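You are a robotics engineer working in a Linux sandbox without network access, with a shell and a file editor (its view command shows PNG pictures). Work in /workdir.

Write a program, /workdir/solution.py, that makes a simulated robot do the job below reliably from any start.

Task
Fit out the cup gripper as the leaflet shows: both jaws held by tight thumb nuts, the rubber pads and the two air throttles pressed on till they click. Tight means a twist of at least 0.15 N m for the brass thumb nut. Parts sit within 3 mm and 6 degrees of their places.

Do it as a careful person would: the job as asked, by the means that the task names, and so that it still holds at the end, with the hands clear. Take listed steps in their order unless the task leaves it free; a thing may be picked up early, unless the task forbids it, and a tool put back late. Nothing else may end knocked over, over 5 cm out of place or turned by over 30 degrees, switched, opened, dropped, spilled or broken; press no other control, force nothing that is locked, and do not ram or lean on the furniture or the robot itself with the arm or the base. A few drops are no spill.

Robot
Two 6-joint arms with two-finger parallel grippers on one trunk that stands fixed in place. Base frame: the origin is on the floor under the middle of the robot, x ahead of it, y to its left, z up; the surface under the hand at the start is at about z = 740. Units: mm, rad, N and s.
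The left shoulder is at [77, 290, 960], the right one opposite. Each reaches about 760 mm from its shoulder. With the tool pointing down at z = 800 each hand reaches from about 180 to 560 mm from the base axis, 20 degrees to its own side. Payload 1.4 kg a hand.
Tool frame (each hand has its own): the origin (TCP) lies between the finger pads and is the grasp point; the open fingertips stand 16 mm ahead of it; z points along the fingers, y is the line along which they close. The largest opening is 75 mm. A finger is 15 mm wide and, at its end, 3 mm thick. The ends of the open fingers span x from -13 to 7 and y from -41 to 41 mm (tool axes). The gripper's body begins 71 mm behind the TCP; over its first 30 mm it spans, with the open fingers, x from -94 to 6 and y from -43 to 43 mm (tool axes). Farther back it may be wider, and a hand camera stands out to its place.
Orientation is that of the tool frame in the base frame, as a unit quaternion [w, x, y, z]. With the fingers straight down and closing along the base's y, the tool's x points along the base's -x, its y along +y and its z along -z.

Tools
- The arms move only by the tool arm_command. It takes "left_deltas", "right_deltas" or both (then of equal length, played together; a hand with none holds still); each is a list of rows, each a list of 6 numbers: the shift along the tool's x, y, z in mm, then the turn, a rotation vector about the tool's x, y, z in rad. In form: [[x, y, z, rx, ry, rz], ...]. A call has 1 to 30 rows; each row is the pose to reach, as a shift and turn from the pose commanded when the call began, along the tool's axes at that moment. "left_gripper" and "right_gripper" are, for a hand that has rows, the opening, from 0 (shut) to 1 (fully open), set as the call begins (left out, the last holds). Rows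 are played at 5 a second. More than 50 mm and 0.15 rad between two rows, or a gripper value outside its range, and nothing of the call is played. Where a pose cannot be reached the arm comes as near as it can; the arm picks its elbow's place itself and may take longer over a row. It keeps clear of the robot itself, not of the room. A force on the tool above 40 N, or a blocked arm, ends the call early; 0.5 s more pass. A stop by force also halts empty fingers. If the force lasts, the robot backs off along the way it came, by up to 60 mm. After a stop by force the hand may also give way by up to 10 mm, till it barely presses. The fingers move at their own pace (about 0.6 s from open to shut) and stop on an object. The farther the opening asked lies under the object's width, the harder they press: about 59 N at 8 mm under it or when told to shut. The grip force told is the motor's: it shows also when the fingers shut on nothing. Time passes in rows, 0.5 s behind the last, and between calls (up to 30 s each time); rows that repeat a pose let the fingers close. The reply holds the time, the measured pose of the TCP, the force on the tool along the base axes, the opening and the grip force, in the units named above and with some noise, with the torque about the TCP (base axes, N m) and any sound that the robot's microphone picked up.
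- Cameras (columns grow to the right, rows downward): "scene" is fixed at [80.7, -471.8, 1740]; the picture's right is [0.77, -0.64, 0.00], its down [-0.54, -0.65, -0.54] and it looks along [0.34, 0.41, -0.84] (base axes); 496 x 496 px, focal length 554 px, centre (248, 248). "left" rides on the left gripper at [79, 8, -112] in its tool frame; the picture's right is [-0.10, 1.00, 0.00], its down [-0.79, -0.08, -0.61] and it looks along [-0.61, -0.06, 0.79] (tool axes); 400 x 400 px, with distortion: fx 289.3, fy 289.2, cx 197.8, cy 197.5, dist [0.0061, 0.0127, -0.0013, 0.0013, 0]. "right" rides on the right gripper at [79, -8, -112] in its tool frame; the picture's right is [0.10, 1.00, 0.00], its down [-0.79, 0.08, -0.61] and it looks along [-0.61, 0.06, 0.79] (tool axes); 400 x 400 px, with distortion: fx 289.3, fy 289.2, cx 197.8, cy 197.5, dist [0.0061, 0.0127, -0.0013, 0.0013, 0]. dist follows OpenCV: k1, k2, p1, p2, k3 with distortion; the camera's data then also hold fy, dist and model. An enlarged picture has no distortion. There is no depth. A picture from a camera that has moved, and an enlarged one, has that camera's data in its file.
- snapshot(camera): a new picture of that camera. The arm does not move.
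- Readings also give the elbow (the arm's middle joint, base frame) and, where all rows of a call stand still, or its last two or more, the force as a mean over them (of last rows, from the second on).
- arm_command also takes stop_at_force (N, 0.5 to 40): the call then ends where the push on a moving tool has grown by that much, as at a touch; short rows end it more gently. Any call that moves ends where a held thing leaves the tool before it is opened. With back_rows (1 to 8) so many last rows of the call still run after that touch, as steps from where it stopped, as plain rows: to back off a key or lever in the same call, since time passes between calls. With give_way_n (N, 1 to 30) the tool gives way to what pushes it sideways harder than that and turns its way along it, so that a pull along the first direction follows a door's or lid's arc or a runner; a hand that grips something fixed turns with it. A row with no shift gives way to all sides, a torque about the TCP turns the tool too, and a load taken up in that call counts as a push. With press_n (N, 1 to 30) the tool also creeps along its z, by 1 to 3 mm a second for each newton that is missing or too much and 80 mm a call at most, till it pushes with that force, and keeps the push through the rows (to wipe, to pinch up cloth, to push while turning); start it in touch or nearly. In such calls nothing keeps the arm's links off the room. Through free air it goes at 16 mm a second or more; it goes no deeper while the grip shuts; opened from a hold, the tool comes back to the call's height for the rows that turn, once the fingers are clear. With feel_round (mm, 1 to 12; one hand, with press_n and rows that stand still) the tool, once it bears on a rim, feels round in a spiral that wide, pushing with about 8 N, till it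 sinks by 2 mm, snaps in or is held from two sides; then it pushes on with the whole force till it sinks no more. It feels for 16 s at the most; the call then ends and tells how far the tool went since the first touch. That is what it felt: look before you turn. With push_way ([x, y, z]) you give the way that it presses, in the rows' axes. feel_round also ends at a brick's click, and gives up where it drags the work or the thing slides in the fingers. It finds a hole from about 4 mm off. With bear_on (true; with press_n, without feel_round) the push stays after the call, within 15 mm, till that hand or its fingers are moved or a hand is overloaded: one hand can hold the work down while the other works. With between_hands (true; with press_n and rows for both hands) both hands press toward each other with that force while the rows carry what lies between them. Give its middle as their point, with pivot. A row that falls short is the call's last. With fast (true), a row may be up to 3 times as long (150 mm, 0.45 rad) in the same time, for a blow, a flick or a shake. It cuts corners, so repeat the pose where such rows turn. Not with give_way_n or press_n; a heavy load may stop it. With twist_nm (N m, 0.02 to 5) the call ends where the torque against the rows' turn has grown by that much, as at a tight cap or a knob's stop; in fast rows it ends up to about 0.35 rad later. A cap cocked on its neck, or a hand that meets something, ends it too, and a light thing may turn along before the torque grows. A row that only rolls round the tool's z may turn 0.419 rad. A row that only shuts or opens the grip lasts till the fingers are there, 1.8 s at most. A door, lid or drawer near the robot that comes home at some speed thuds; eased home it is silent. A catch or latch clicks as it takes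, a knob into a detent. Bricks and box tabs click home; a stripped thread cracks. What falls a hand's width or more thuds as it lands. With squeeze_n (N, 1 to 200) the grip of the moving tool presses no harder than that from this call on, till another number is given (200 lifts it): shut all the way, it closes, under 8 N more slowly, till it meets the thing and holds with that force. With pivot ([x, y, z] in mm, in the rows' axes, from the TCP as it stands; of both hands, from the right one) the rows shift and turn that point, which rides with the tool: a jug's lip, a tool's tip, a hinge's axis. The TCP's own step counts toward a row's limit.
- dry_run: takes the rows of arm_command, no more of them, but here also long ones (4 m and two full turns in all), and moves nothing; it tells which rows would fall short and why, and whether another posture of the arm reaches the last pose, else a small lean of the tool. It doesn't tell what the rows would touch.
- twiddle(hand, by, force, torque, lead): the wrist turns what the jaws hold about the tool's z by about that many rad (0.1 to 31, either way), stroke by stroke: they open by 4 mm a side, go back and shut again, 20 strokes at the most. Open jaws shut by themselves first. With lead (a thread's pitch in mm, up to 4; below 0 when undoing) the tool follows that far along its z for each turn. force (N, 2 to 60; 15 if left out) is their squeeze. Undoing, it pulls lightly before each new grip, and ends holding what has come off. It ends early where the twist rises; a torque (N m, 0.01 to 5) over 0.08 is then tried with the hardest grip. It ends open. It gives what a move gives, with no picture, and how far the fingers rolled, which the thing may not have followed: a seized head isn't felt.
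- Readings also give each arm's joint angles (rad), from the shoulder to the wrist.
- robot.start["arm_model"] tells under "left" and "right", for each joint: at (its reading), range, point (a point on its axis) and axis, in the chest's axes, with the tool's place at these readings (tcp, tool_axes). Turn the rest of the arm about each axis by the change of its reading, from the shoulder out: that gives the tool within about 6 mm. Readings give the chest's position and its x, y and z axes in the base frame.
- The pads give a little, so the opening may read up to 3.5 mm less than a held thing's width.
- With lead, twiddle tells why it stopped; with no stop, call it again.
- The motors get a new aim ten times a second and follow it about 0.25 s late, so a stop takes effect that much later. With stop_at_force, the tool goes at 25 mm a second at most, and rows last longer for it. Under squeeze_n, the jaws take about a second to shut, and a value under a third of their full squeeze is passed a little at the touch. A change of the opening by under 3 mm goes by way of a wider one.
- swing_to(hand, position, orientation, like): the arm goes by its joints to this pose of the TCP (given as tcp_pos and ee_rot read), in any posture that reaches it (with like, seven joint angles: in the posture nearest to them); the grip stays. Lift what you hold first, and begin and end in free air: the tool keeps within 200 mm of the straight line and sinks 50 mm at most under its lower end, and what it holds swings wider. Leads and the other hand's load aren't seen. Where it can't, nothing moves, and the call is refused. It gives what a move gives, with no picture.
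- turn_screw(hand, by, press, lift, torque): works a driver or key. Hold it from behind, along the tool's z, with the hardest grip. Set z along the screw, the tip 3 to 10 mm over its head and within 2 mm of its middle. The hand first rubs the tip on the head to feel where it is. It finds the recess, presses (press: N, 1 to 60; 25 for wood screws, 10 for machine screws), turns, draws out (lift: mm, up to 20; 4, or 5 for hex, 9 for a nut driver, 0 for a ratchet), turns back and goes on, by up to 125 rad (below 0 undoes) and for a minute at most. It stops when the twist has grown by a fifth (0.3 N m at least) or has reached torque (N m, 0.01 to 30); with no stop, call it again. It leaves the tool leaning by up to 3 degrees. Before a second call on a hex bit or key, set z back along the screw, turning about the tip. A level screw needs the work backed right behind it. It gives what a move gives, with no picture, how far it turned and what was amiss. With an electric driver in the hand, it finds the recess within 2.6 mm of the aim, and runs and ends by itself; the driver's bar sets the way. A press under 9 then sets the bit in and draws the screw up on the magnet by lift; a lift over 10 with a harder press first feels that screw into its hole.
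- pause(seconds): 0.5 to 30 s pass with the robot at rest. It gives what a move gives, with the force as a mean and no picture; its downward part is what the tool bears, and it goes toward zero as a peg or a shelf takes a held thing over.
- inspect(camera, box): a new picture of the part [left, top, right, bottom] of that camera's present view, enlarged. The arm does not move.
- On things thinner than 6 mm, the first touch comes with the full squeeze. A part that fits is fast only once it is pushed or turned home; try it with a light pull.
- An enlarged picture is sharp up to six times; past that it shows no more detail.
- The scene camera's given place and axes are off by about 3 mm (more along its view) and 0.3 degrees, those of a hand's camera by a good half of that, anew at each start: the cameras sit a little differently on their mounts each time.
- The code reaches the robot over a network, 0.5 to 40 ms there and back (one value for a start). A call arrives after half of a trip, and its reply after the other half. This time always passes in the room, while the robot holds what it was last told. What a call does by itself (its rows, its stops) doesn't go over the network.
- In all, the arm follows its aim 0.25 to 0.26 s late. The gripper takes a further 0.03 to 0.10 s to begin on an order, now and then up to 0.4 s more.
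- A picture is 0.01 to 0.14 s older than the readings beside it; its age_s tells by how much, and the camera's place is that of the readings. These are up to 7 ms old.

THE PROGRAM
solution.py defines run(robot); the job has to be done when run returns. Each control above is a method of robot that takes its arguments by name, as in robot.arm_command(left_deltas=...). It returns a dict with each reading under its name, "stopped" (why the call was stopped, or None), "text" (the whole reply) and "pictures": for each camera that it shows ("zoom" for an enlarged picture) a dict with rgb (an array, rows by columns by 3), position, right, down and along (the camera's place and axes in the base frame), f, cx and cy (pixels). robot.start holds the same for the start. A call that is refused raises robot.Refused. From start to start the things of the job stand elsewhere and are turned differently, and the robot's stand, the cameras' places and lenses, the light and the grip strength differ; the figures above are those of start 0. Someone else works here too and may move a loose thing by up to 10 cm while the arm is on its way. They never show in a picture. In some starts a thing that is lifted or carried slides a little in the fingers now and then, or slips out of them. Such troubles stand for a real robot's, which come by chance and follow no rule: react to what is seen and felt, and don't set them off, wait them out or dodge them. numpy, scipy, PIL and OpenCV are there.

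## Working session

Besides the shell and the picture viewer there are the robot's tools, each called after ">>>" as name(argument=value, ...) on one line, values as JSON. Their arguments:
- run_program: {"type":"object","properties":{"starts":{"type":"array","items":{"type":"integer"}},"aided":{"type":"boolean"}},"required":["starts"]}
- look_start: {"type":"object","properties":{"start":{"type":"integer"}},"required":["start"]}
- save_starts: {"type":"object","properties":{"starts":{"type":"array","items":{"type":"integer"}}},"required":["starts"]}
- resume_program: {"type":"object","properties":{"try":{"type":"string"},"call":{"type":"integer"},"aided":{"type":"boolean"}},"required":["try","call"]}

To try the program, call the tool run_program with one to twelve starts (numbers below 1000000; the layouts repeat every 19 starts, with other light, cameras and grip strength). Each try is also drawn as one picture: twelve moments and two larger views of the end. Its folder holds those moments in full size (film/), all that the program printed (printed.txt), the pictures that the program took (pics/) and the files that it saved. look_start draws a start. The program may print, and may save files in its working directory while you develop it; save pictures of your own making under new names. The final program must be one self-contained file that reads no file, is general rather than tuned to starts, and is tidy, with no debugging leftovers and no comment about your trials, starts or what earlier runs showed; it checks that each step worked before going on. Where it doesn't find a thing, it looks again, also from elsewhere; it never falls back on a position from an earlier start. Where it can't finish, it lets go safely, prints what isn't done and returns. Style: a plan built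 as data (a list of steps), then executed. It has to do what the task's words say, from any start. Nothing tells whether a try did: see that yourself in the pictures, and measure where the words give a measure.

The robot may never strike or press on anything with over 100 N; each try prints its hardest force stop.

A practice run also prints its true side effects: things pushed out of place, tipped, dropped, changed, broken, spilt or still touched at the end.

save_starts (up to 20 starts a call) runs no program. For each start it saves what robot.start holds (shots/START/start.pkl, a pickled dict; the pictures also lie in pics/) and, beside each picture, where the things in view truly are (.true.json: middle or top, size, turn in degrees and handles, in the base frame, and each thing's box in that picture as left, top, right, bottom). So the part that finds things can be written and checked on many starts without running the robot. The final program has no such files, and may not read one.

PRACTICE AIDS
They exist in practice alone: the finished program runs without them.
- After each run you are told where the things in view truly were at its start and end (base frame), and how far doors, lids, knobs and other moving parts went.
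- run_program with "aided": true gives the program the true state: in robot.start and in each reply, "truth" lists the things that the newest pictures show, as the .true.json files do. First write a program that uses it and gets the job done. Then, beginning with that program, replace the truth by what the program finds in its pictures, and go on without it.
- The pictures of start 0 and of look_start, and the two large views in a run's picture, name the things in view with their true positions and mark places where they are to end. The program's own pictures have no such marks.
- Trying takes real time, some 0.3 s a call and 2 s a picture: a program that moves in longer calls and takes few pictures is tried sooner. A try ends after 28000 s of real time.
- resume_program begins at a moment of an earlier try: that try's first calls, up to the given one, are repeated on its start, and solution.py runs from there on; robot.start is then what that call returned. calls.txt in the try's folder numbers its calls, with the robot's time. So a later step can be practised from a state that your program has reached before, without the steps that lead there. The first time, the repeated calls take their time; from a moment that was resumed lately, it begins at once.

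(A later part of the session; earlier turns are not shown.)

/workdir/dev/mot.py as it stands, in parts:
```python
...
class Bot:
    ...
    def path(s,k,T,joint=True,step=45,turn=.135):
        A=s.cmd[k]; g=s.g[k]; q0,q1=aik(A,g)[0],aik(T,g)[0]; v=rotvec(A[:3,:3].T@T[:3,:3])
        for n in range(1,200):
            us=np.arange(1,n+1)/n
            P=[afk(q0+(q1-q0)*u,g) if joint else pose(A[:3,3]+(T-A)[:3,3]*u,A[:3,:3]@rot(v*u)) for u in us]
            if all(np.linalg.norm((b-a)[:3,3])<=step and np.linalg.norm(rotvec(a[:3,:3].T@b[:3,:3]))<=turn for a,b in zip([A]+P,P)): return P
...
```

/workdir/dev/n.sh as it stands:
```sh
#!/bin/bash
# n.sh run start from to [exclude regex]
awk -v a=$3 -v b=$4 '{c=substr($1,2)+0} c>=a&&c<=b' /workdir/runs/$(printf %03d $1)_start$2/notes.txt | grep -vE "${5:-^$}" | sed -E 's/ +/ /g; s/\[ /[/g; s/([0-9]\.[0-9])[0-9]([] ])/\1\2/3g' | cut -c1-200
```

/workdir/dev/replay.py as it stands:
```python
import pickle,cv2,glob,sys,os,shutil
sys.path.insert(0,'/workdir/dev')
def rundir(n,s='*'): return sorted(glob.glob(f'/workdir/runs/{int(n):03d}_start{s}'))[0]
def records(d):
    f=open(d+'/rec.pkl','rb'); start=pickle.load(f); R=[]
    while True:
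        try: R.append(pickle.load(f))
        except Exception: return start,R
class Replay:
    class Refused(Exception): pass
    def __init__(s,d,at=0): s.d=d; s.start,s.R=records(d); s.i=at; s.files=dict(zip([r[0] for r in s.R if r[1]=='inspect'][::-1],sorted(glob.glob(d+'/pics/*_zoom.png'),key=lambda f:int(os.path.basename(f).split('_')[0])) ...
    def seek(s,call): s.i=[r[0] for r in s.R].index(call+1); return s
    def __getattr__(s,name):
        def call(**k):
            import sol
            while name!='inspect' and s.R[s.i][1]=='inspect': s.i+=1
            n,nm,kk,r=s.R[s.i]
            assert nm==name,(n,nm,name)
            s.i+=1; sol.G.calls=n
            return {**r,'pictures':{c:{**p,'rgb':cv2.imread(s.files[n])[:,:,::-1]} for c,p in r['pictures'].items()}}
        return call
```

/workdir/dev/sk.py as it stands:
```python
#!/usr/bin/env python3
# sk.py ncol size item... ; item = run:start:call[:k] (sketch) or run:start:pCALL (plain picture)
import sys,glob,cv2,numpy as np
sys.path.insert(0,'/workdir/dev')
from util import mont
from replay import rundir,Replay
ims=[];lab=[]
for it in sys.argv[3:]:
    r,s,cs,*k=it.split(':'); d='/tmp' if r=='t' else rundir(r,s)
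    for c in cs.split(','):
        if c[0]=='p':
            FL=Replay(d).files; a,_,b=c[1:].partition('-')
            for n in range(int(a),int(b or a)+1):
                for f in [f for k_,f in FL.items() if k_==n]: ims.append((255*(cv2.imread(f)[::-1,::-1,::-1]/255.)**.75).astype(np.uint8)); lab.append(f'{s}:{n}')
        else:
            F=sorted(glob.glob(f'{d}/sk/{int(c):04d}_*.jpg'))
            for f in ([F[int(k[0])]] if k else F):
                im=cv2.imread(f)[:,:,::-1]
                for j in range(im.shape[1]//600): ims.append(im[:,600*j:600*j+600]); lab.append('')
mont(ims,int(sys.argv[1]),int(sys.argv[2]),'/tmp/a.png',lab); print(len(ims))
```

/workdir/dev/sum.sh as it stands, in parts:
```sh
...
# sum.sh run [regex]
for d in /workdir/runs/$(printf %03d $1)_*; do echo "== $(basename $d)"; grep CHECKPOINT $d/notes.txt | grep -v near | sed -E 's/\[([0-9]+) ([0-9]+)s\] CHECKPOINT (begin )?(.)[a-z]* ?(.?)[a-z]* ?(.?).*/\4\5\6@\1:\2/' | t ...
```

```bash
cd /workdir && dev/n.sh 20 2 60 205 'held|lower' | head -120; python3 dev/sk.py 4 400 20:2:124,442,133,134
```

```text
[60 49s] CHECKPOINT begin left jaw
[65 54s] found blue throttle [418.33 -200.78 756.7 ] 0.0
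[66 54s] found left jaw [365.27 -48.49 751.9] 2.519
[66 54s] leg left jaw [186.4 131.12 9.25 8.2] right tilt 0.1 from [320.0 -9.0 737.2] 2.519 to [284.1 -109.6 740. ] -1.571 False
[72 64s] found left jaw [432.22 -95.38 752. ] 2.559
[75 66s] found left jaw [431.28 -95.66 751.5] 2.557
[75 66s] leg left jaw [194.81 155.93 9.6 8.2] right tilt 0.1 from [384.6 -57.9 736.7] 2.557 to [284.1 -109.6 740. ] -1.571 False
[77 70s] pick 0 miss [-2.39 -1.89 -38.1] part [383.7 -58.1 741.0 0.0 -0.0 2.5]
[79 74s] pick 1 miss [-0.63 0.31 1.0] part [383. -57.6 741.7 0.0 -0.0 2.5]
[80 75s] gripped 22.8 51.9
[85 85s] set down [284.92 -109.48 741.0 0. -0. -1.5] [-0.7 0.5 3.1]
[87 88s] leg left jaw [2.64 180.3 ] left tilt 0.5 from [284.92 -109.4 741.0] -1.574 to [582.0 94.4 805.9 ] -0.002 True
[90 98s] pick 0 miss [-10.18 -8.9 -46.7 ] part [276.64 -119.2 736.2 0. -0.0 -1.5]
[92 102s] pick 1 miss [-2.68 0.58 0.3] part [274.6 -118.4 736.4 0. -0.0 -1.5]
[94 104s] pick 2 miss [0.19 -0.19 -0.3] part [275.1 -118.4 736.4 -0. -0.0 -1.5]
[95 105s] gripped 23.0 52.1
[100 111s] bearings 0.91 259 [-6.01 1.8 -7.6] [-2.3 -11.3 4.8]
[100 111s] sight [5.6 -2.65 42.54 3.4 12.7 -14.5] F [0.4 -0.4 -0.1]
[103 115s] bearings 0.85 263 [-1.09 -0.9 -0.0] [0.4 -1.4 1.4]
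[103 115s] sight [-0.09 0.99 23.7 -0.1 9.5 -0.4 ] F [-0.6 0. -0.6]
[106 120s] bearings 0.85 327 [-1.51 -0.3 -1.6] [-0.5 4.0 -2.4]
[106 120s] sight [0.29 0.2 -0.24 0.6 3.8 2.0] F [3.4 -1.6 3.3]
[111 124s] bearings 0.88 381 [1.56 0.5 2.1] [0.3 -3.3 0.8]
[111 124s] seated [0.01 0.44 -0.1 0.7 4.1 4.6]
[111 124s] CHECKPOINT begin right jaw
[114 128s] found right jaw [403.94 213.95 751.6] 0.839
[114 128s] leg right jaw [4.54 8.57] left tilt 0.6 from [439.4 262.2 736.7] 0.839 to [581.9 28.4 805.9 ] -0.002 True
[116 132s] pick 0 miss [-6.22 -1.13 -42.5] part [435.1 260.7 734.7 -0.0 -0.0 0.8]
[118 136s] pick 1 miss [-1.11 -0.12 0.0] part [433.8 260.9 734.7 -0.0 -0.0 0.8]
[119 137s] gripped 23.1 52.1
[124 143s] bearings 0.33 169 [0.04 -1.7 -5.1] [-4.0 3.3 2.0]
[124 143s] SETBACK the cup gripper does not show as it should [('carry_out', 1401), ('seat_jaw', 1201), ('bring', 1162), ('line_up', 1117), ('sight', 1097), ('take_bearings', 1088)]
[128 152s] set down [369.42 -97.86 736.4 0. 0. -1.0] [0.1 0.7 -1. ]
[134 159s] CHECKPOINT begin right jaw
[137 161s] bearings 0.83 303 [-4.82 0.5 -3. ] [-1.7 -7.5 8.9]
[137 161s] on seat None
[141 169s] found rubber pad [490.12 344.63 746.9] 0.073
[142 169s] found right jaw [344.27 -40.64 751.4] -1.046
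[142 169s] leg right jaw [4.3 8.18] left tilt 0.6 from [379.06 -89.3 735.9] -1.046 to [581.9 28.4 805.9 ] -0.002 True
[150 187s] found right jaw [343.84 -39.98 752.2] -1.044
[150 187s] leg right jaw [4.07 7.94] left tilt 0.6 from [378.7 -88.5 736.7] -1.044 to [581.9 28.4 805.9 ] -0.002 True
[158 204s] found right jaw [343.94 -40.74 751.9] -1.046
[158 204s] leg right jaw [4.14 8.03] left tilt 0.6 from [378.7 -89.4 736.5] -1.046 to [581.9 28.4 805.9 ] -0.002 True
[166 222s] found right jaw [344.51 -40.59 752.1] -1.048
[166 222s] leg right jaw [4.11 7.99] left tilt 0.6 from [379.1 -89.3 736.6 ] -1.048 to [581.9 28.4 805.9 ] -0.002 True
[174 240s] found right jaw [344.4 -40.89 752.11] -1.046
[174 240s] leg right jaw [4.11 7.98] left tilt 0.6 from [379.1 -89.5 736.6] -1.046 to [581.9 28.4 805.9 ] -0.002 True
[182 257s] found right jaw [344.31 -40.76 752.0] -1.046
[182 257s] leg right jaw [4.13 8. ] left tilt 0.6 from [379.04 -89.4 736.6] -1.046 to [581.9 28.4 805.9 ] -0.002 True
[190 274s] found right jaw [344.15 -40.83 751.9] -1.046
[190 274s] leg right jaw [4.15 8.02] left tilt 0.6 from [378.9 -89.5 736.5 ] -1.046 to [581.9 28.4 805.9 ] -0.002 True
[198 292s] found right jaw [344.57 -41.03 751.9 ] -1.048
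[198 292s] leg right jaw [4.17 8.06] left tilt 0.6 from [379.2 -89.8 736.5] -1.048 to [581.9 28.4 805.9 ] -0.002 True
[202 302s] SETBACK the right jaw could not be picked up [('carry_out', 1401), ('seat_jaw', 1201), ('bring', 1159), ('fetch', 1078)]
4
```

View /tmp/a.png

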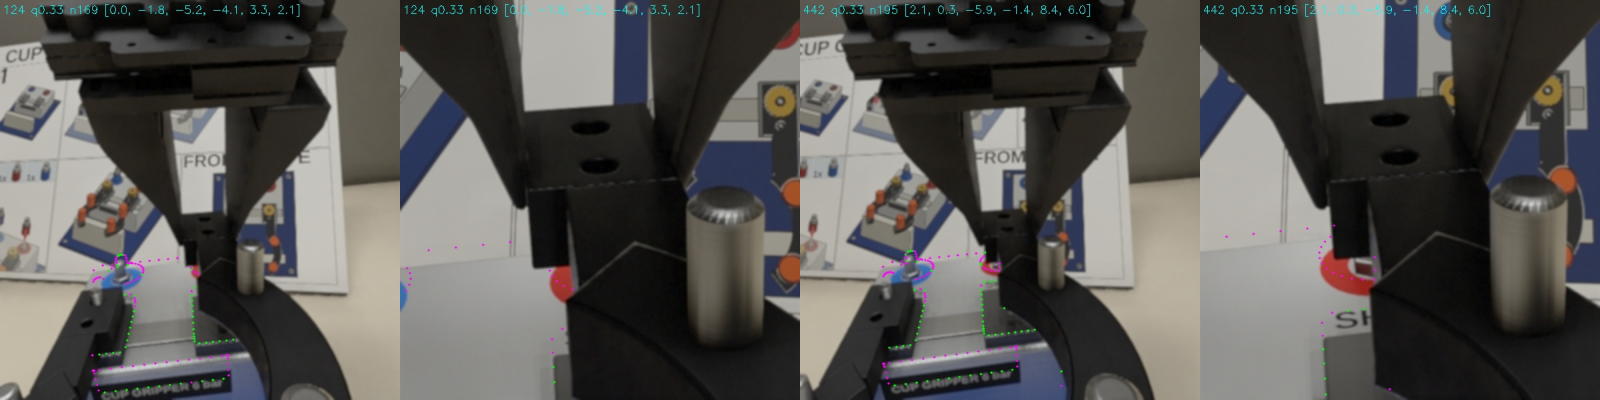

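```bash
cd /workdir && for s in 1 2 3 4; do grep -E 'calib|fingers' runs/020_start$s/notes.txt | sed -E 's/ +/ /g' | cut -c1-220 | sed -n '1p;5p;$p'; grep -E 'bearings' runs/020_start$s/notes.txt | sed -E 's/ +/ /g' | head -1; done; python3 dev/sk.py 4 400 20:2:144,152,68,90,116,436
```

```text
[7 8s] fingers right 0.962 [ 2.35 1.09 -0.35 0. -0. -0. ]
[41 32s] fingers left 0.992 [ 2.16 -1.13 -0.53 -0. -0. 0. ]
[249 352s] SETBACK the thumb nut does not sit in the fingers as it was taken [('carry_out', 1401), ('screw_on', 1308), ('start_nut', 1247), ('bring', 1159), ('fetch', 1071), ('pick', 1033), ('check_grip', 1044)]
[76 70s] bearings 0.95 254 [ 0.2 -0.64 1.1 ] [-0.16 -0.69 2.66]
[7 8s] fingers right 0.962 [ 0.52 1.79 -0.35 -0. -0. -0. ]
[41 32s] fingers left 0.955 [ 1.09 -2.34 0.69 0. -0. 0. ]
[49 39s] calib [ -3.66 43.47 -18.85 66.97 2.15 -48.28] [ -9.22 -12.94 35.77 16.28 -23.18 -1.98] [556.33 61.51 740. 0. 0. -0. ] [16.13 1.83 1.97 4.4 25.58 0.64]
[100 111s] bearings 0.91 259 [-6.01 1.87 -7.69] [ -2.33 -11.39 4.87]
[7 9s] fingers right 0.97 [-1.58 2.48 0.58 -0. -0. 0. ]
[35 33s] fingers left 0.977 [ 4.04 0.36 -4.47 -0. -0.01 0. ]
[44 40s] calib [ 4.75 0.82 4.02 8.37 -28.76 -0.28] [-32.37 2.34 11.27 38.35 32.77 30.76] [609.27 13.8 740. 0. 0. -0.01] [0.68 0.84 1.56 1.57 1.18 0.58]
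[82 96s] bearings 0.88 194 [0.63 1.65 1.16] [ 0.99 -2.24 7.39]
[7 8s] fingers right 0.992 [-4.5 1.33 1.75 0. -0. -0. ]
[44 33s] fingers left 0.977 [-1.25 0.04 -0.04 0. -0.01 -0. ]
[59 41s] calib [31.89 -3.82 9.75 20.21 -3.16 58.4 ] [ 48.25 -0.34 -0.38 -56.47 -46.37 14.19] [561.44 137.75 740. 0. 0. 0.04] [0.87 1.05 0.65 0.71 0.87 0.31]
[89 71s] bearings 0.96 248 [ 0.63 -0.95 1.23] [ 0.03 -6.02 2.9 ]
4
```

View /tmp/a.png

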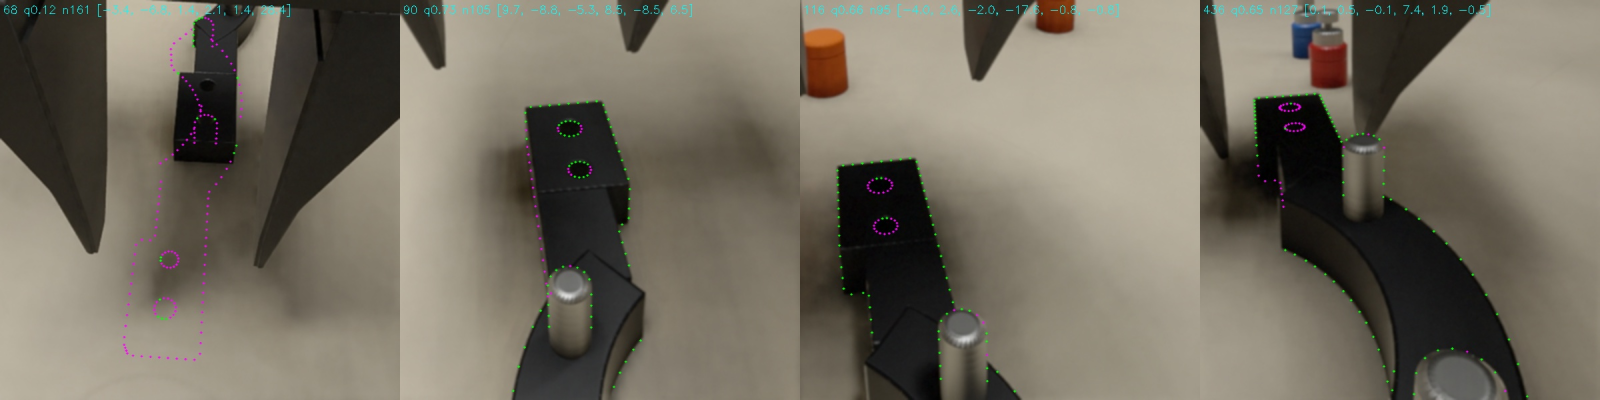

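```bash
cd /workdir && dev/n.sh 20 2 0 60 'found' ; ls runs/020_start2/sk | sed -n 1,70p | tr '\n' ' '; python3 dev/sk.py 4 400 20:2:42,45,46,49,146,147
```

```text
[7 8s] fingers right 0.962 [0.52 1.79 -0.3 -0. -0. -0. ]
[10 10s] calib [0. 0. 0. 0. 0. 0.] [0. 2.84 8.4 26.03 -19.1 -9.9] [554.5 71.6 740. 0. 0. 0.0] [0.0 0. 0.0 0.0 0.1 0.0]
[18 14s] calib [0. 0. 0. 0. 0. 0.] [0. 5.37 6.25 26.2 -34.6 22.2] [559.7 64.8 740. 0. 0. -0.0] [0.2 0.8 0.5 0.4 0.4 0.1]
[21 17s] calib [0. 0. 0. 0. 0. 0.] [-0. -0.64 16.45 23.5 -30.3 12.7] [556.6 65.7 740. 0. 0. -0.0] [0.3 1.9 1.3 0.3 0.2 0.1]
[41 32s] fingers left 0.955 [1.09 -2.34 0.6 0. -0. 0. ]
[44 35s] calib [-35.48 38.91 20.2 -39.0 35.6 -3.9] [-52.4 1.7 12.7 24.7 -30.8 13.6] [575.7 39.3 740. 0. 0. -0.0] [0.4 1.9 1.3 0.3 0.3 0.1]
[49 39s] calib [-3.66 43.47 -18.8 66.9 2.1 -48.2] [-9.2 -12.9 35.7 16.2 -23.1 -1.9] [556.3 61.5 740. 0. 0. -0. ] [16.1 1.8 1.9 4.4 25.5 0.6]
[54 43s] gone blue throttle [420.55 -199.54 755.9]
[58 46s] gone rubber pad [650.06 273.14 747.9]
[60 49s] CHECKPOINT begin left jaw
0007_0001.jpg 0008_0002.jpg 0008_0003.jpg 0008_0004.jpg 0010_0005.jpg 0010_0006.jpg 0011_0007.jpg 0012_0008.jpg 0012_0009.jpg 0013_0010.jpg 0013_0011.jpg 0014_0012.jpg 0014_0013.jpg 0015_0014.jpg 0015_0015.jpg 0015_0016.jpg 0015_0017.jpg 0015_0018.jpg 0015_0019.jpg 0015_0020.jpg 0015_0021.jpg 0016_0022.jpg 0016_0023.jpg 0016_0024.jpg 0016_0025.jpg 0018_0026.jpg 0018_0027.jpg 0018_0028.jpg 0018_0029.jpg 0018_0030.jpg 0019_0031.jpg 0019_0032.jpg 0021_0033.jpg 0021_0034.jpg 0021_0035.jpg 0021_0036.jpg 0021_0037.jpg 0022_0038.jpg 0022_0039.jpg 0023_0040.jpg 0023_0041.jpg 0024_0042.jpg 0026_0043.jpg 0027_0044.jpg 0027_0045.jpg 0028_0046.jpg 0028_0047.jpg 0029_0048.jpg 0029_0049.jpg 0030_0050.jpg 0030_0051.jpg 0031_0052.jpg 0031_0053.jpg 0031_0054.jpg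 0031_0055.jpg 0031_0056.jpg 0032_0057.jpg 0032_0058.jpg 0032_0059.jpg 0032_0060.jpg 0034_0061.jpg 0034_0062.jpg 0035_0063.jpg 0035_0064.jpg 0036_0065.jpg 0041_0066.jpg 0042_0067.jpg 0042_0068.jpg 0042_0069.jpg 0042_0070.jpg 13
```

View /tmp/a.png

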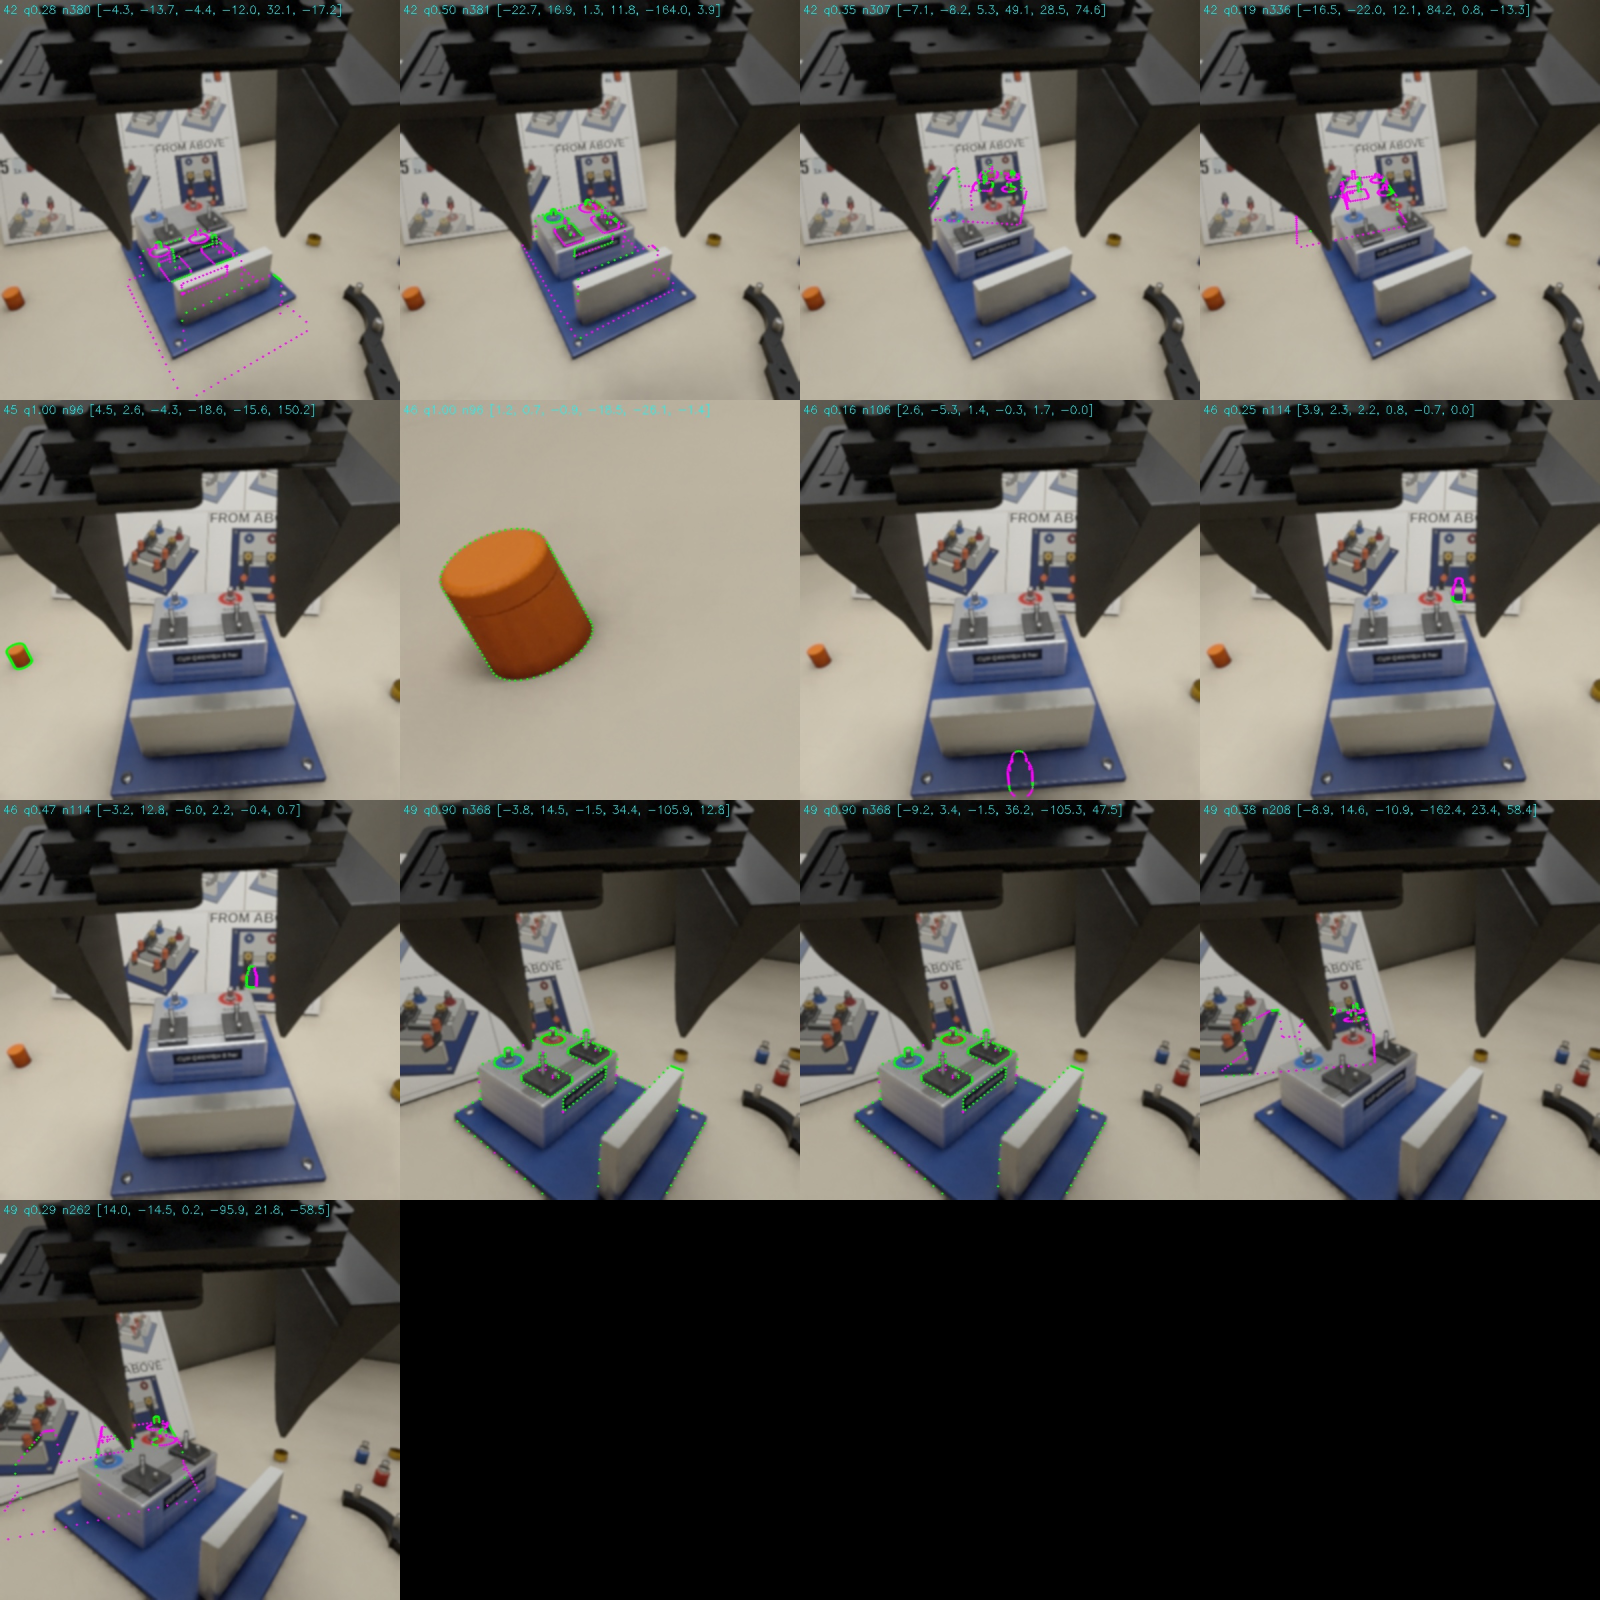

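```bash
cd /workdir && sed -n 143,152p runs/020_start2/calls.txt | cut -c1-150; ls runs/020_start2/sk | grep -E '^014[2-9]' | tr '\n' ' '; python3 dev/sk.py 4 400 20:2:44:1 20:2:145,153 20:1:245,247,249,p243-249;  dev/n.sh 20 1 221 275
```

```text
143 173.3 s arm_command
144 178.0 s arm_command
145 178.1 s inspect
146 179.7 s arm_command
147 183.6 s arm_command
148 187.0 s arm_command
149 187.0 s inspect
150 187.4 s inspect
151 190.8 s arm_command
152 195.5 s arm_command
0142_0182.jpg 0142_0183.jpg 0142_0184.jpg 0142_0185.jpg 0145_0186.jpg 0149_0187.jpg 0149_0188.jpg 0149_0189.jpg 0149_0190.jpg 8
[221 296s] bearings 0.88 289 [1.6 2.47 -0.3] [3.9 -1.0 2.6]
[221 296s] GAP 0.291 jaw [0.04 -0.19 -13.9 0.4 1.8 2.5]
[221 296s] CHECKPOINT begin right thumb nut
[225 303s] found thumb nut [464.17 -168.63 744.6 ] 0.013
[225 303s] leg thumb nut [6.83 8.61] left tilt 0.703 from [464.0 -168.6 737.6 ] -0.8 to [592.5 29.1 819.7 ] 0.334 True
[233 320s] found thumb nut [464.43 -169.07 744.6] -0.001
[233 320s] leg thumb nut [6.81 8.59] left tilt 0.703 from [464.3 -169.0 737.6] -0.874 to [592.5 29.1 819.7 ] 0.334 True
[241 338s] found thumb nut [464.93 -170.06 745.5] -0.002
[241 338s] leg thumb nut [6.65 8.42] left tilt 0.703 from [464.8 -170.0 738.5] -0.875 to [592.5 29.1 819.7 ] 0.334 True
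[244 346s] pick 0 miss [-0.51 2.44 -19.7] part [464.1 -170.2 745.8 -0.0 0.0 -0.8]
[246 349s] pick 1 miss [0.27 -1.52 0.1] part [464.2 -172.2 745.4 -0.0 -0. -0.8]
[247 350s] gripped 20.0 54.2
[249 352s] held 0.033 0.046 [0. -0. 0.01 -0. 0.01 0. ]
[249 352s] SETBACK the thumb nut does not sit in the fingers as it was taken [('carry_out', 1401), ('screw_on', 1308), ('start_nut', 1247), ('bring', 1159), ('fetch', 1071), ('pick', 1033), ('check_gr
[253 357s] CHECKPOINT begin right thumb nut
[256 359s] bearings 0.88 471 [0.28 -0.1 1.2] [-4.9 -2.3 -2.0]
[256 359s] on seat None
[260 366s] found thumb nut [454.78 -160.65 746.6] 0.004
[260 366s] leg thumb nut [6.36 8.14] left tilt 0.703 from [454.5 -160.7 739.6] -0.695 to [592.5 29.1 819.7 ] 0.334 True
[263 375s] pick 0 miss [2.43 -0.93 -22.1] part [457.0 -163.2 744.7 -0.0 0. -0.7 ]
[265 378s] pick 1 miss [-0.56 -0.36 2.1] part [456.2 -162.7 745.5 -0.0 -0. -0.7 ]
[267 381s] pick 2 miss [0.37 -1.88 3.3] part [455.3 -163.0 745.2 -0.0 -0. -0.7 ]
[269 384s] pick 3 miss [-0.16 -0.9 1.19] part [455.6 -163.3 745.5 -0.0 -0. -0.7 ]
[270 385s] gripped 19.8 54.1
[272 386s] held 0.699 0.699 [0.1 0. 0.3 0.01 0.54 0. ]
[275 389s] bearings 0.9 503 [-0.22 -0.8 2.03] [-7.1 0.5 4.3]
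[275 389s] held 0.745 0.758 [0.38 -0.01 0.0 3.2 -1.5 0.0]
[275 389s] sight [-1.05 1.24 19.6 7.1 2.6 -7.1] F [-2.7 2.8 0.2]
```

View /tmp/a.png

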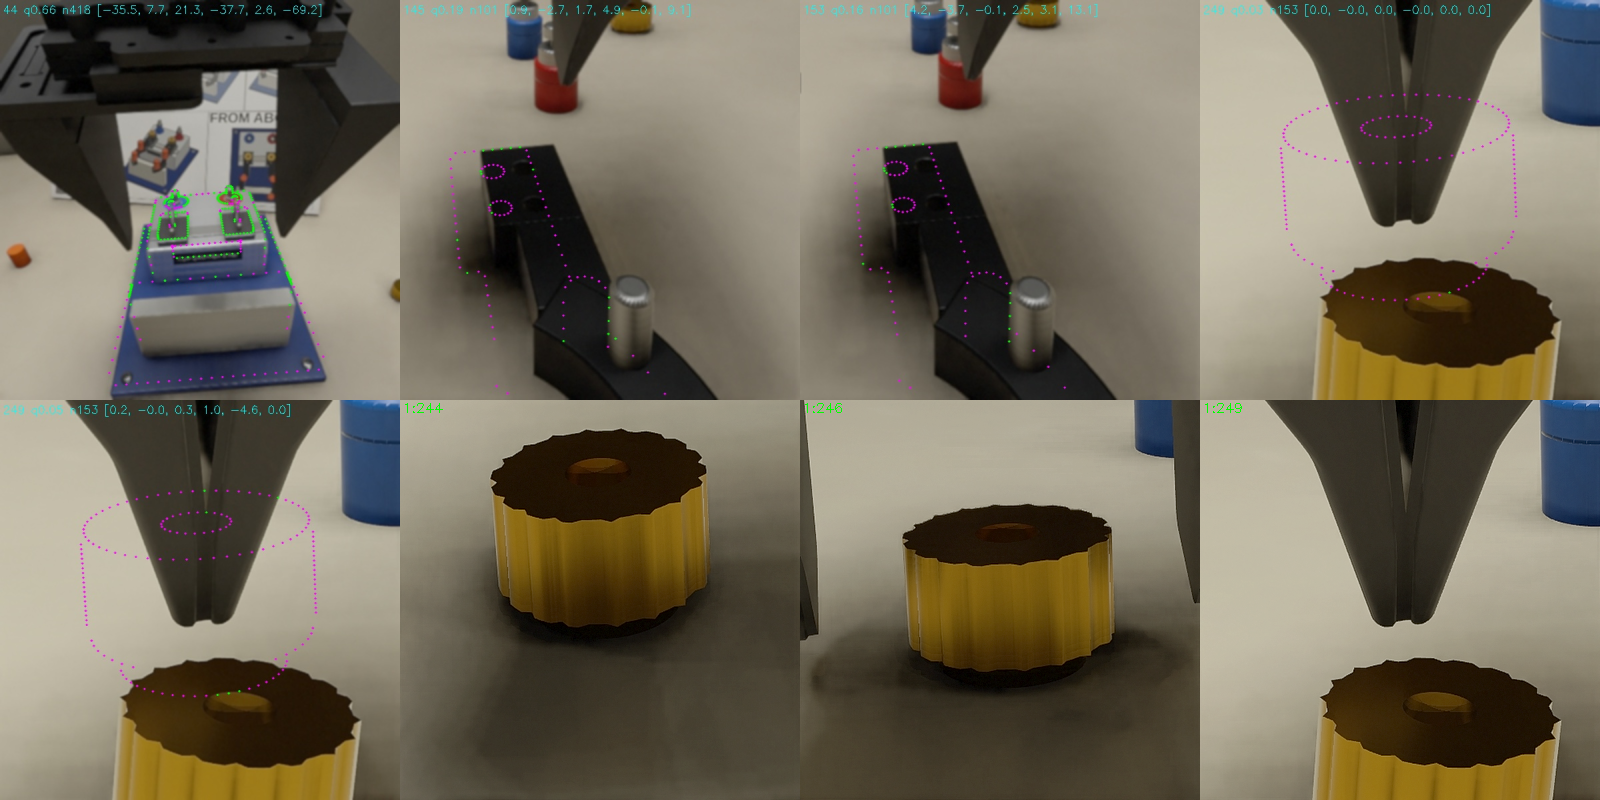

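```bash
cd /workdir && dev/n.sh 20 1 0 132 'found|lower' | cut -c1-170; for s in 1 2 3 4; do echo == $s; grep -c gripped runs/020_start$s/notes.txt; grep ' held ' runs/020_start$s/notes.txt | sed -E 's/ +/ /g; s/\[ /[/g' | awk '$4<0.5' | cut -c1-100; done; python3 - <<'E'
import sys; sys.path.insert(0,'dev')
import replay
s,R=replay.records(replay.rundir(20,1))
for n,name,k,r in R:
    if n in (96,97,98,99,247,248): print(n,name,len(k.get('left_deltas',[])),r.get('clock'),r.get('left_tcp_pos'),r.get('left_width'),r.get('left_grasp_force'),r.get('heard'), list(r.keys()) if n in(98,) else '')
E
```

```text
[7 8s] fingers right 0.962 [2.35 1.09 -0.3 0. -0. -0. ]
[10 10s] calib [0. 0. 0. 0. 0. 0.] [-0. 2.4 1.52 -1.04 -29.0 -13.9] [565.9 66.7 740. 0. 0. -0.0] [0.0 0. 0.0 0.1 0.0 0.0]
[17 13s] calib [0. 0. 0. 0. 0. 0.] [-0. 1.56 3.74 -3.2 -36.5 0.7] [568.2 63.0 740. 0. 0. -0.0] [0.2 0.7 0.4 0.2 0.6 0.1]
[22 17s] calib [0. 0. 0. 0. 0. 0.] [-0. -2.2 9.79 -3.03 -31.7 -12.0] [565.3 64.2 740. 0. 0. -0.0] [0.5 1.5 0.8 1.3 0.5 0.3]
[24 17s] gone rubber pad [614.85 232.32 746.2]
[24 17s] gone rubber pad [566.37 211.66 744.4]
[41 32s] fingers left 0.992 [2.16 -1.13 -0.5 -0. -0. 0. ]
[42 32s] calib [-19.92 -3.57 1.1 -31.8 11.2 16.5] [-3.6 -1.4 8.6 -2.6 -31.7 -12.0] [566.8 62.6 740. 0. 0. -0.0] [0.5 1.5 0.8 1.3 0.5 0.3]
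[47 35s] calib [-16.37 7.27 -9.4 -31.1 8.5 24.5 ] [-6.4 0.5 5.5 -1.5 -33.2 -8.8] [568.5 60.9 740. 0. 0. -0.0] [0.6 1.5 0.8 1.5 0.8 0.3]
[51 39s] calib [-15.84 0.72 -1.5 -32.4 6.7 22.2] [-3.2 0.5 5.5 -1.5 -33.3 -8.8] [567.3 62.5 740. 0. 0. -0.0] [0.8 1.5 1.5 1.9 1.0 0.3]
[61 48s] CHECKPOINT begin left jaw
[65 53s] leg left jaw [3.22 12.8 ] left tilt 0.5 from [410.69 -70.4 737.3] -0.717 to [593.5 95.1 805.9 ] -0.015 True
[68 61s] pick 0 miss [1.24 -1.81 -36.8] part [411.4 -73.7 743.4 -0. -0. -0.7]
[70 64s] pick 1 miss [-0.51 -1.22 -0.4] part [410.7 -74.4 742.9 -0.0 0. -0.7]
[71 65s] gripped 23.0 54.1
[73 67s] held 0.391 0.622 [0.9 -0.21 -0.13 3.9 -3.5 5.8]
[76 70s] bearings 0.95 254 [0.2 -0.64 1.1 ] [-0.1 -0.6 2.6]
[76 70s] held 0.785 0.83 [-0.83 0.3 0.4 0.9 0.9 3.1]
[76 70s] sight [-1.49 1.9 35.56 3.3 5.2 3.1 ] F [2.4 -0.6 -0.1]
[79 73s] bearings 0.95 247 [-0.46 -0.2 -0.1] [-0.5 -3.1 -3. ]
[79 73s] held 0.77 0.765 [-0. -0. -0. -0.01 -0.0 -0.1]
[79 73s] sight [-0.99 0.35 24.0 3.2 10.3 -0.3] F [-0.9 0.4 -0.9]
[82 78s] bearings 0.88 324 [-0.3 0.06 -0.3] [-0.1 4.2 -0.2]
[82 78s] held 0.7 0.735 [0.32 -0.16 -0.1 1.3 0.9 -3.8]
[82 78s] sight [0.19 0.01 -0.1 -0.8 0.7 -5.4] F [4.8 -2.5 3.9]
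[87 82s] bearings 0.95 366 [0.18 0.2 0.4] [-1.1 -0.8 1.4]
[87 82s] seated [-0.28 0.27 -0.0 1.5 3.1 0.0]
[87 82s] CHECKPOINT begin right jaw
[91 86s] leg right jaw [4.35 170.32] left tilt 0.6 from [364.1 63.0 738.5] -1.515 to [592.5 29.1 805.9 ] -0.015 True
[93 91s] pick 0 miss [0.62 1.02 -39.2] part [364.8 64.2 740. -0.0 0.0 -1.5]
[95 94s] pick 1 miss [-0.18 -1.41 0.5] part [364.3 63.3 740.0 -0.0 0.0 -1.5]
[96 96s] gripped 23.0 54.0
[98 97s] held 0.471 0.793 [0.86 0.12 -0.2 7.5 1.9 9.1]
[99 99s] trouble stopped in row 8 (left hand): the held thing left the tool; the commanded pose is now the measured one None [1.3 -0.5 0.6] [0.48 0.3 0. 1.86 0.5 1.1 -0.6
[99 99s] SETBACK stopped in row 8 (left hand): the held thing left the tool; the commanded pose is now the measured one [('carry_out', 1401), ('seat_jaw', 1201), ('bring'
[103 102s] CHECKPOINT begin right jaw
[108 106s] bearings 0.94 322 [0.27 1.0 1.2] [-1.5 4.2 5.2]
[108 106s] on seat None
[111 109s] leg right jaw [4.06 146.02] left tilt 0.6 from [400.0 43.4 738.8] -1.211 to [592.5 29.1 805.9 ] -0.015 True
[113 113s] pick 0 miss [-0.36 1.36 -39.5] part [400.4 44.4 740.4 -0.0 0.0 -1.2]
[115 116s] pick 1 miss [-0.8 -1.11 0.3 ] part [399.76 43.4 740.5 -0.0 0. -1.2]
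[116 118s] gripped 23.1 54.6
[118 119s] held 0.441 0.758 [0.68 0.13 -0.1 7.4 1.1 9.1]
[121 124s] bearings 0.88 196 [0.1 -0.08 1.8] [-4.7 -3.2 3.4]
[121 124s] held 0.763 0.777 [0.09 0.16 0.0 7.3 -1.2 -0.1 ]
[121 124s] sight [-1.86 -0.92 34.0 15.2 4.8 -8.0] F [-1. 1.2 0.8]
[124 127s] bearings 0.93 165 [0.32 0.2 0.6] [-5.6 -0.3 -0.6]
[124 127s] held 0.753 0.749 [-0. 0.01 -0.02 -0.0 -0.0 -0.0]
[124 127s] sight [-1.33 0.68 21.1 9.8 7.8 1.5] F [5. -2.7 0. ]
[127 132s] bearings 0.8 196 [-1.81 -0.61 -0.5] [2.4 6.9 -1.9]
[127 132s] held 0.688 0.716 [0.13 -0.08 -0.0 -4.7 -1.0 -0.2]
[127 132s] sight [1.43 0.03 -0.8 -9.2 -4.7 1.6] F [5.2 -3.3 4.7]
[132 136s] bearings 0.83 307 [0.64 -0.8 0.2] [1.9 -6.1 -1.4]
[132 136s] seated [-0.1 -0.03 -0.06 -2.0 2. -0.6]
[132 136s] CHECKPOINT begin left thumb nut
== 1
9
[73 67s] held 0.391 0.622 [0.9 -0.21 -0.13 3.98 -3.51 5.86]
[98 97s] held 0.471 0.793 [0.86 0.12 -0.28 7.56 1.97 9.14]
[118 119s] held 0.441 0.758 [0.68 0.13 -0.15 7.43 1.1 9.19]
[249 352s] held 0.033 0.046 [0. -0. 0.01 -0. 0.01 0. ]
[472 681s] held 0.198 0.74 [-0.09 -0.99 -0.02 1.4 20.79 -0.37]
[522 748s] held 0.114 0.74 [0.51 -1.19 -0.92 4.52 14.14 -0.4 ]
[588 846s] held 0.49 0.708 [0.13 -0.24 0.32 -1.36 3.23 0.31]
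[635 910s] held 0.07 0.771 [-0.01 -0.82 -0.98 4.84 20.73 -0.41]
== 2
4
[121 138s] held 0.415 0.593 [0.02 -0.54 -0.28 1.42 1.09 -11.72]
[439 775s] held 0.419 0.688 [0.47 -0.26 0.14 -7.87 -0.8 2.1 ]
== 3
10
[179 249s] held 0.322 0.715 [0.38 -0.1 0.58 4.14 -1.47 0.03]
[285 441s] held 0.413 0.809 [-4.06 -0.05 1.08 2.18 -74.12 0.08]
[416 654s] held 0.229 0.833 [1.04 -0.35 0.74 -3.85 -7.45 0.52]
[487 759s] held 0.427 0.812 [0.14 0.33 0.15 1.78 -0.32 0.35]
[531 818s] held 0.114 0.688 [-0.25 0.93 0.46 -10.37 35.82 2.54]
[563 859s] held 0.063 0.729 [0.05 1.18 0.81 -15.53 38.5 3.57]
[646 974s] held 0.077 0.74 [-0.03 1.13 0.44 -16.12 34.55 3.63]
== 4
6
[350 480s] held 0.271 0.74 [0.8 -0.27 0.49 0.24 8.87 0.11]
[383 520s] held 0.161 0.688 [0.31 -0.89 -0.37 1.25 16.34 -0.3 ]
[408 554s] held 0.281 0.719 [0.55 -0.64 -0.74 3.2 13.15 0. ]
[433 588s] held 0.179 0.677 [-0.25 -0.82 0.48 0.79 15.4 -0.64]
[458 622s] held 0.229 0.719 [0.12 -0.83 -0.81 2.05 17.05 0.06]
[483 656s] held 0.15 0.771 [0.4 -1.08 -0.46 2.64 13.93 -0.31]
96 arm_command 1 95.5 [359.2, 88.0, 759.3] 23.0 54.0 None 
97 arm_command 4 96.8 [356.9, 89.6, 779.9] 23.0 54.5 None 
98 inspect 0 None None None None None ['stopped', 'text', '1.68 times; it has an f, cx and cy of its own', 'truth', 'pictures']
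99 arm_command 21 99.1 [392.9, 76.3, 895.9] 0.1 42.2 None 
247 arm_command 1 350.3 [461.6, -155.2, 761.8] 20.0 54.2 None 
248 arm_command 4 351.6 [459.6, -153.1, 778.0] 0.0 0.1 None 
```

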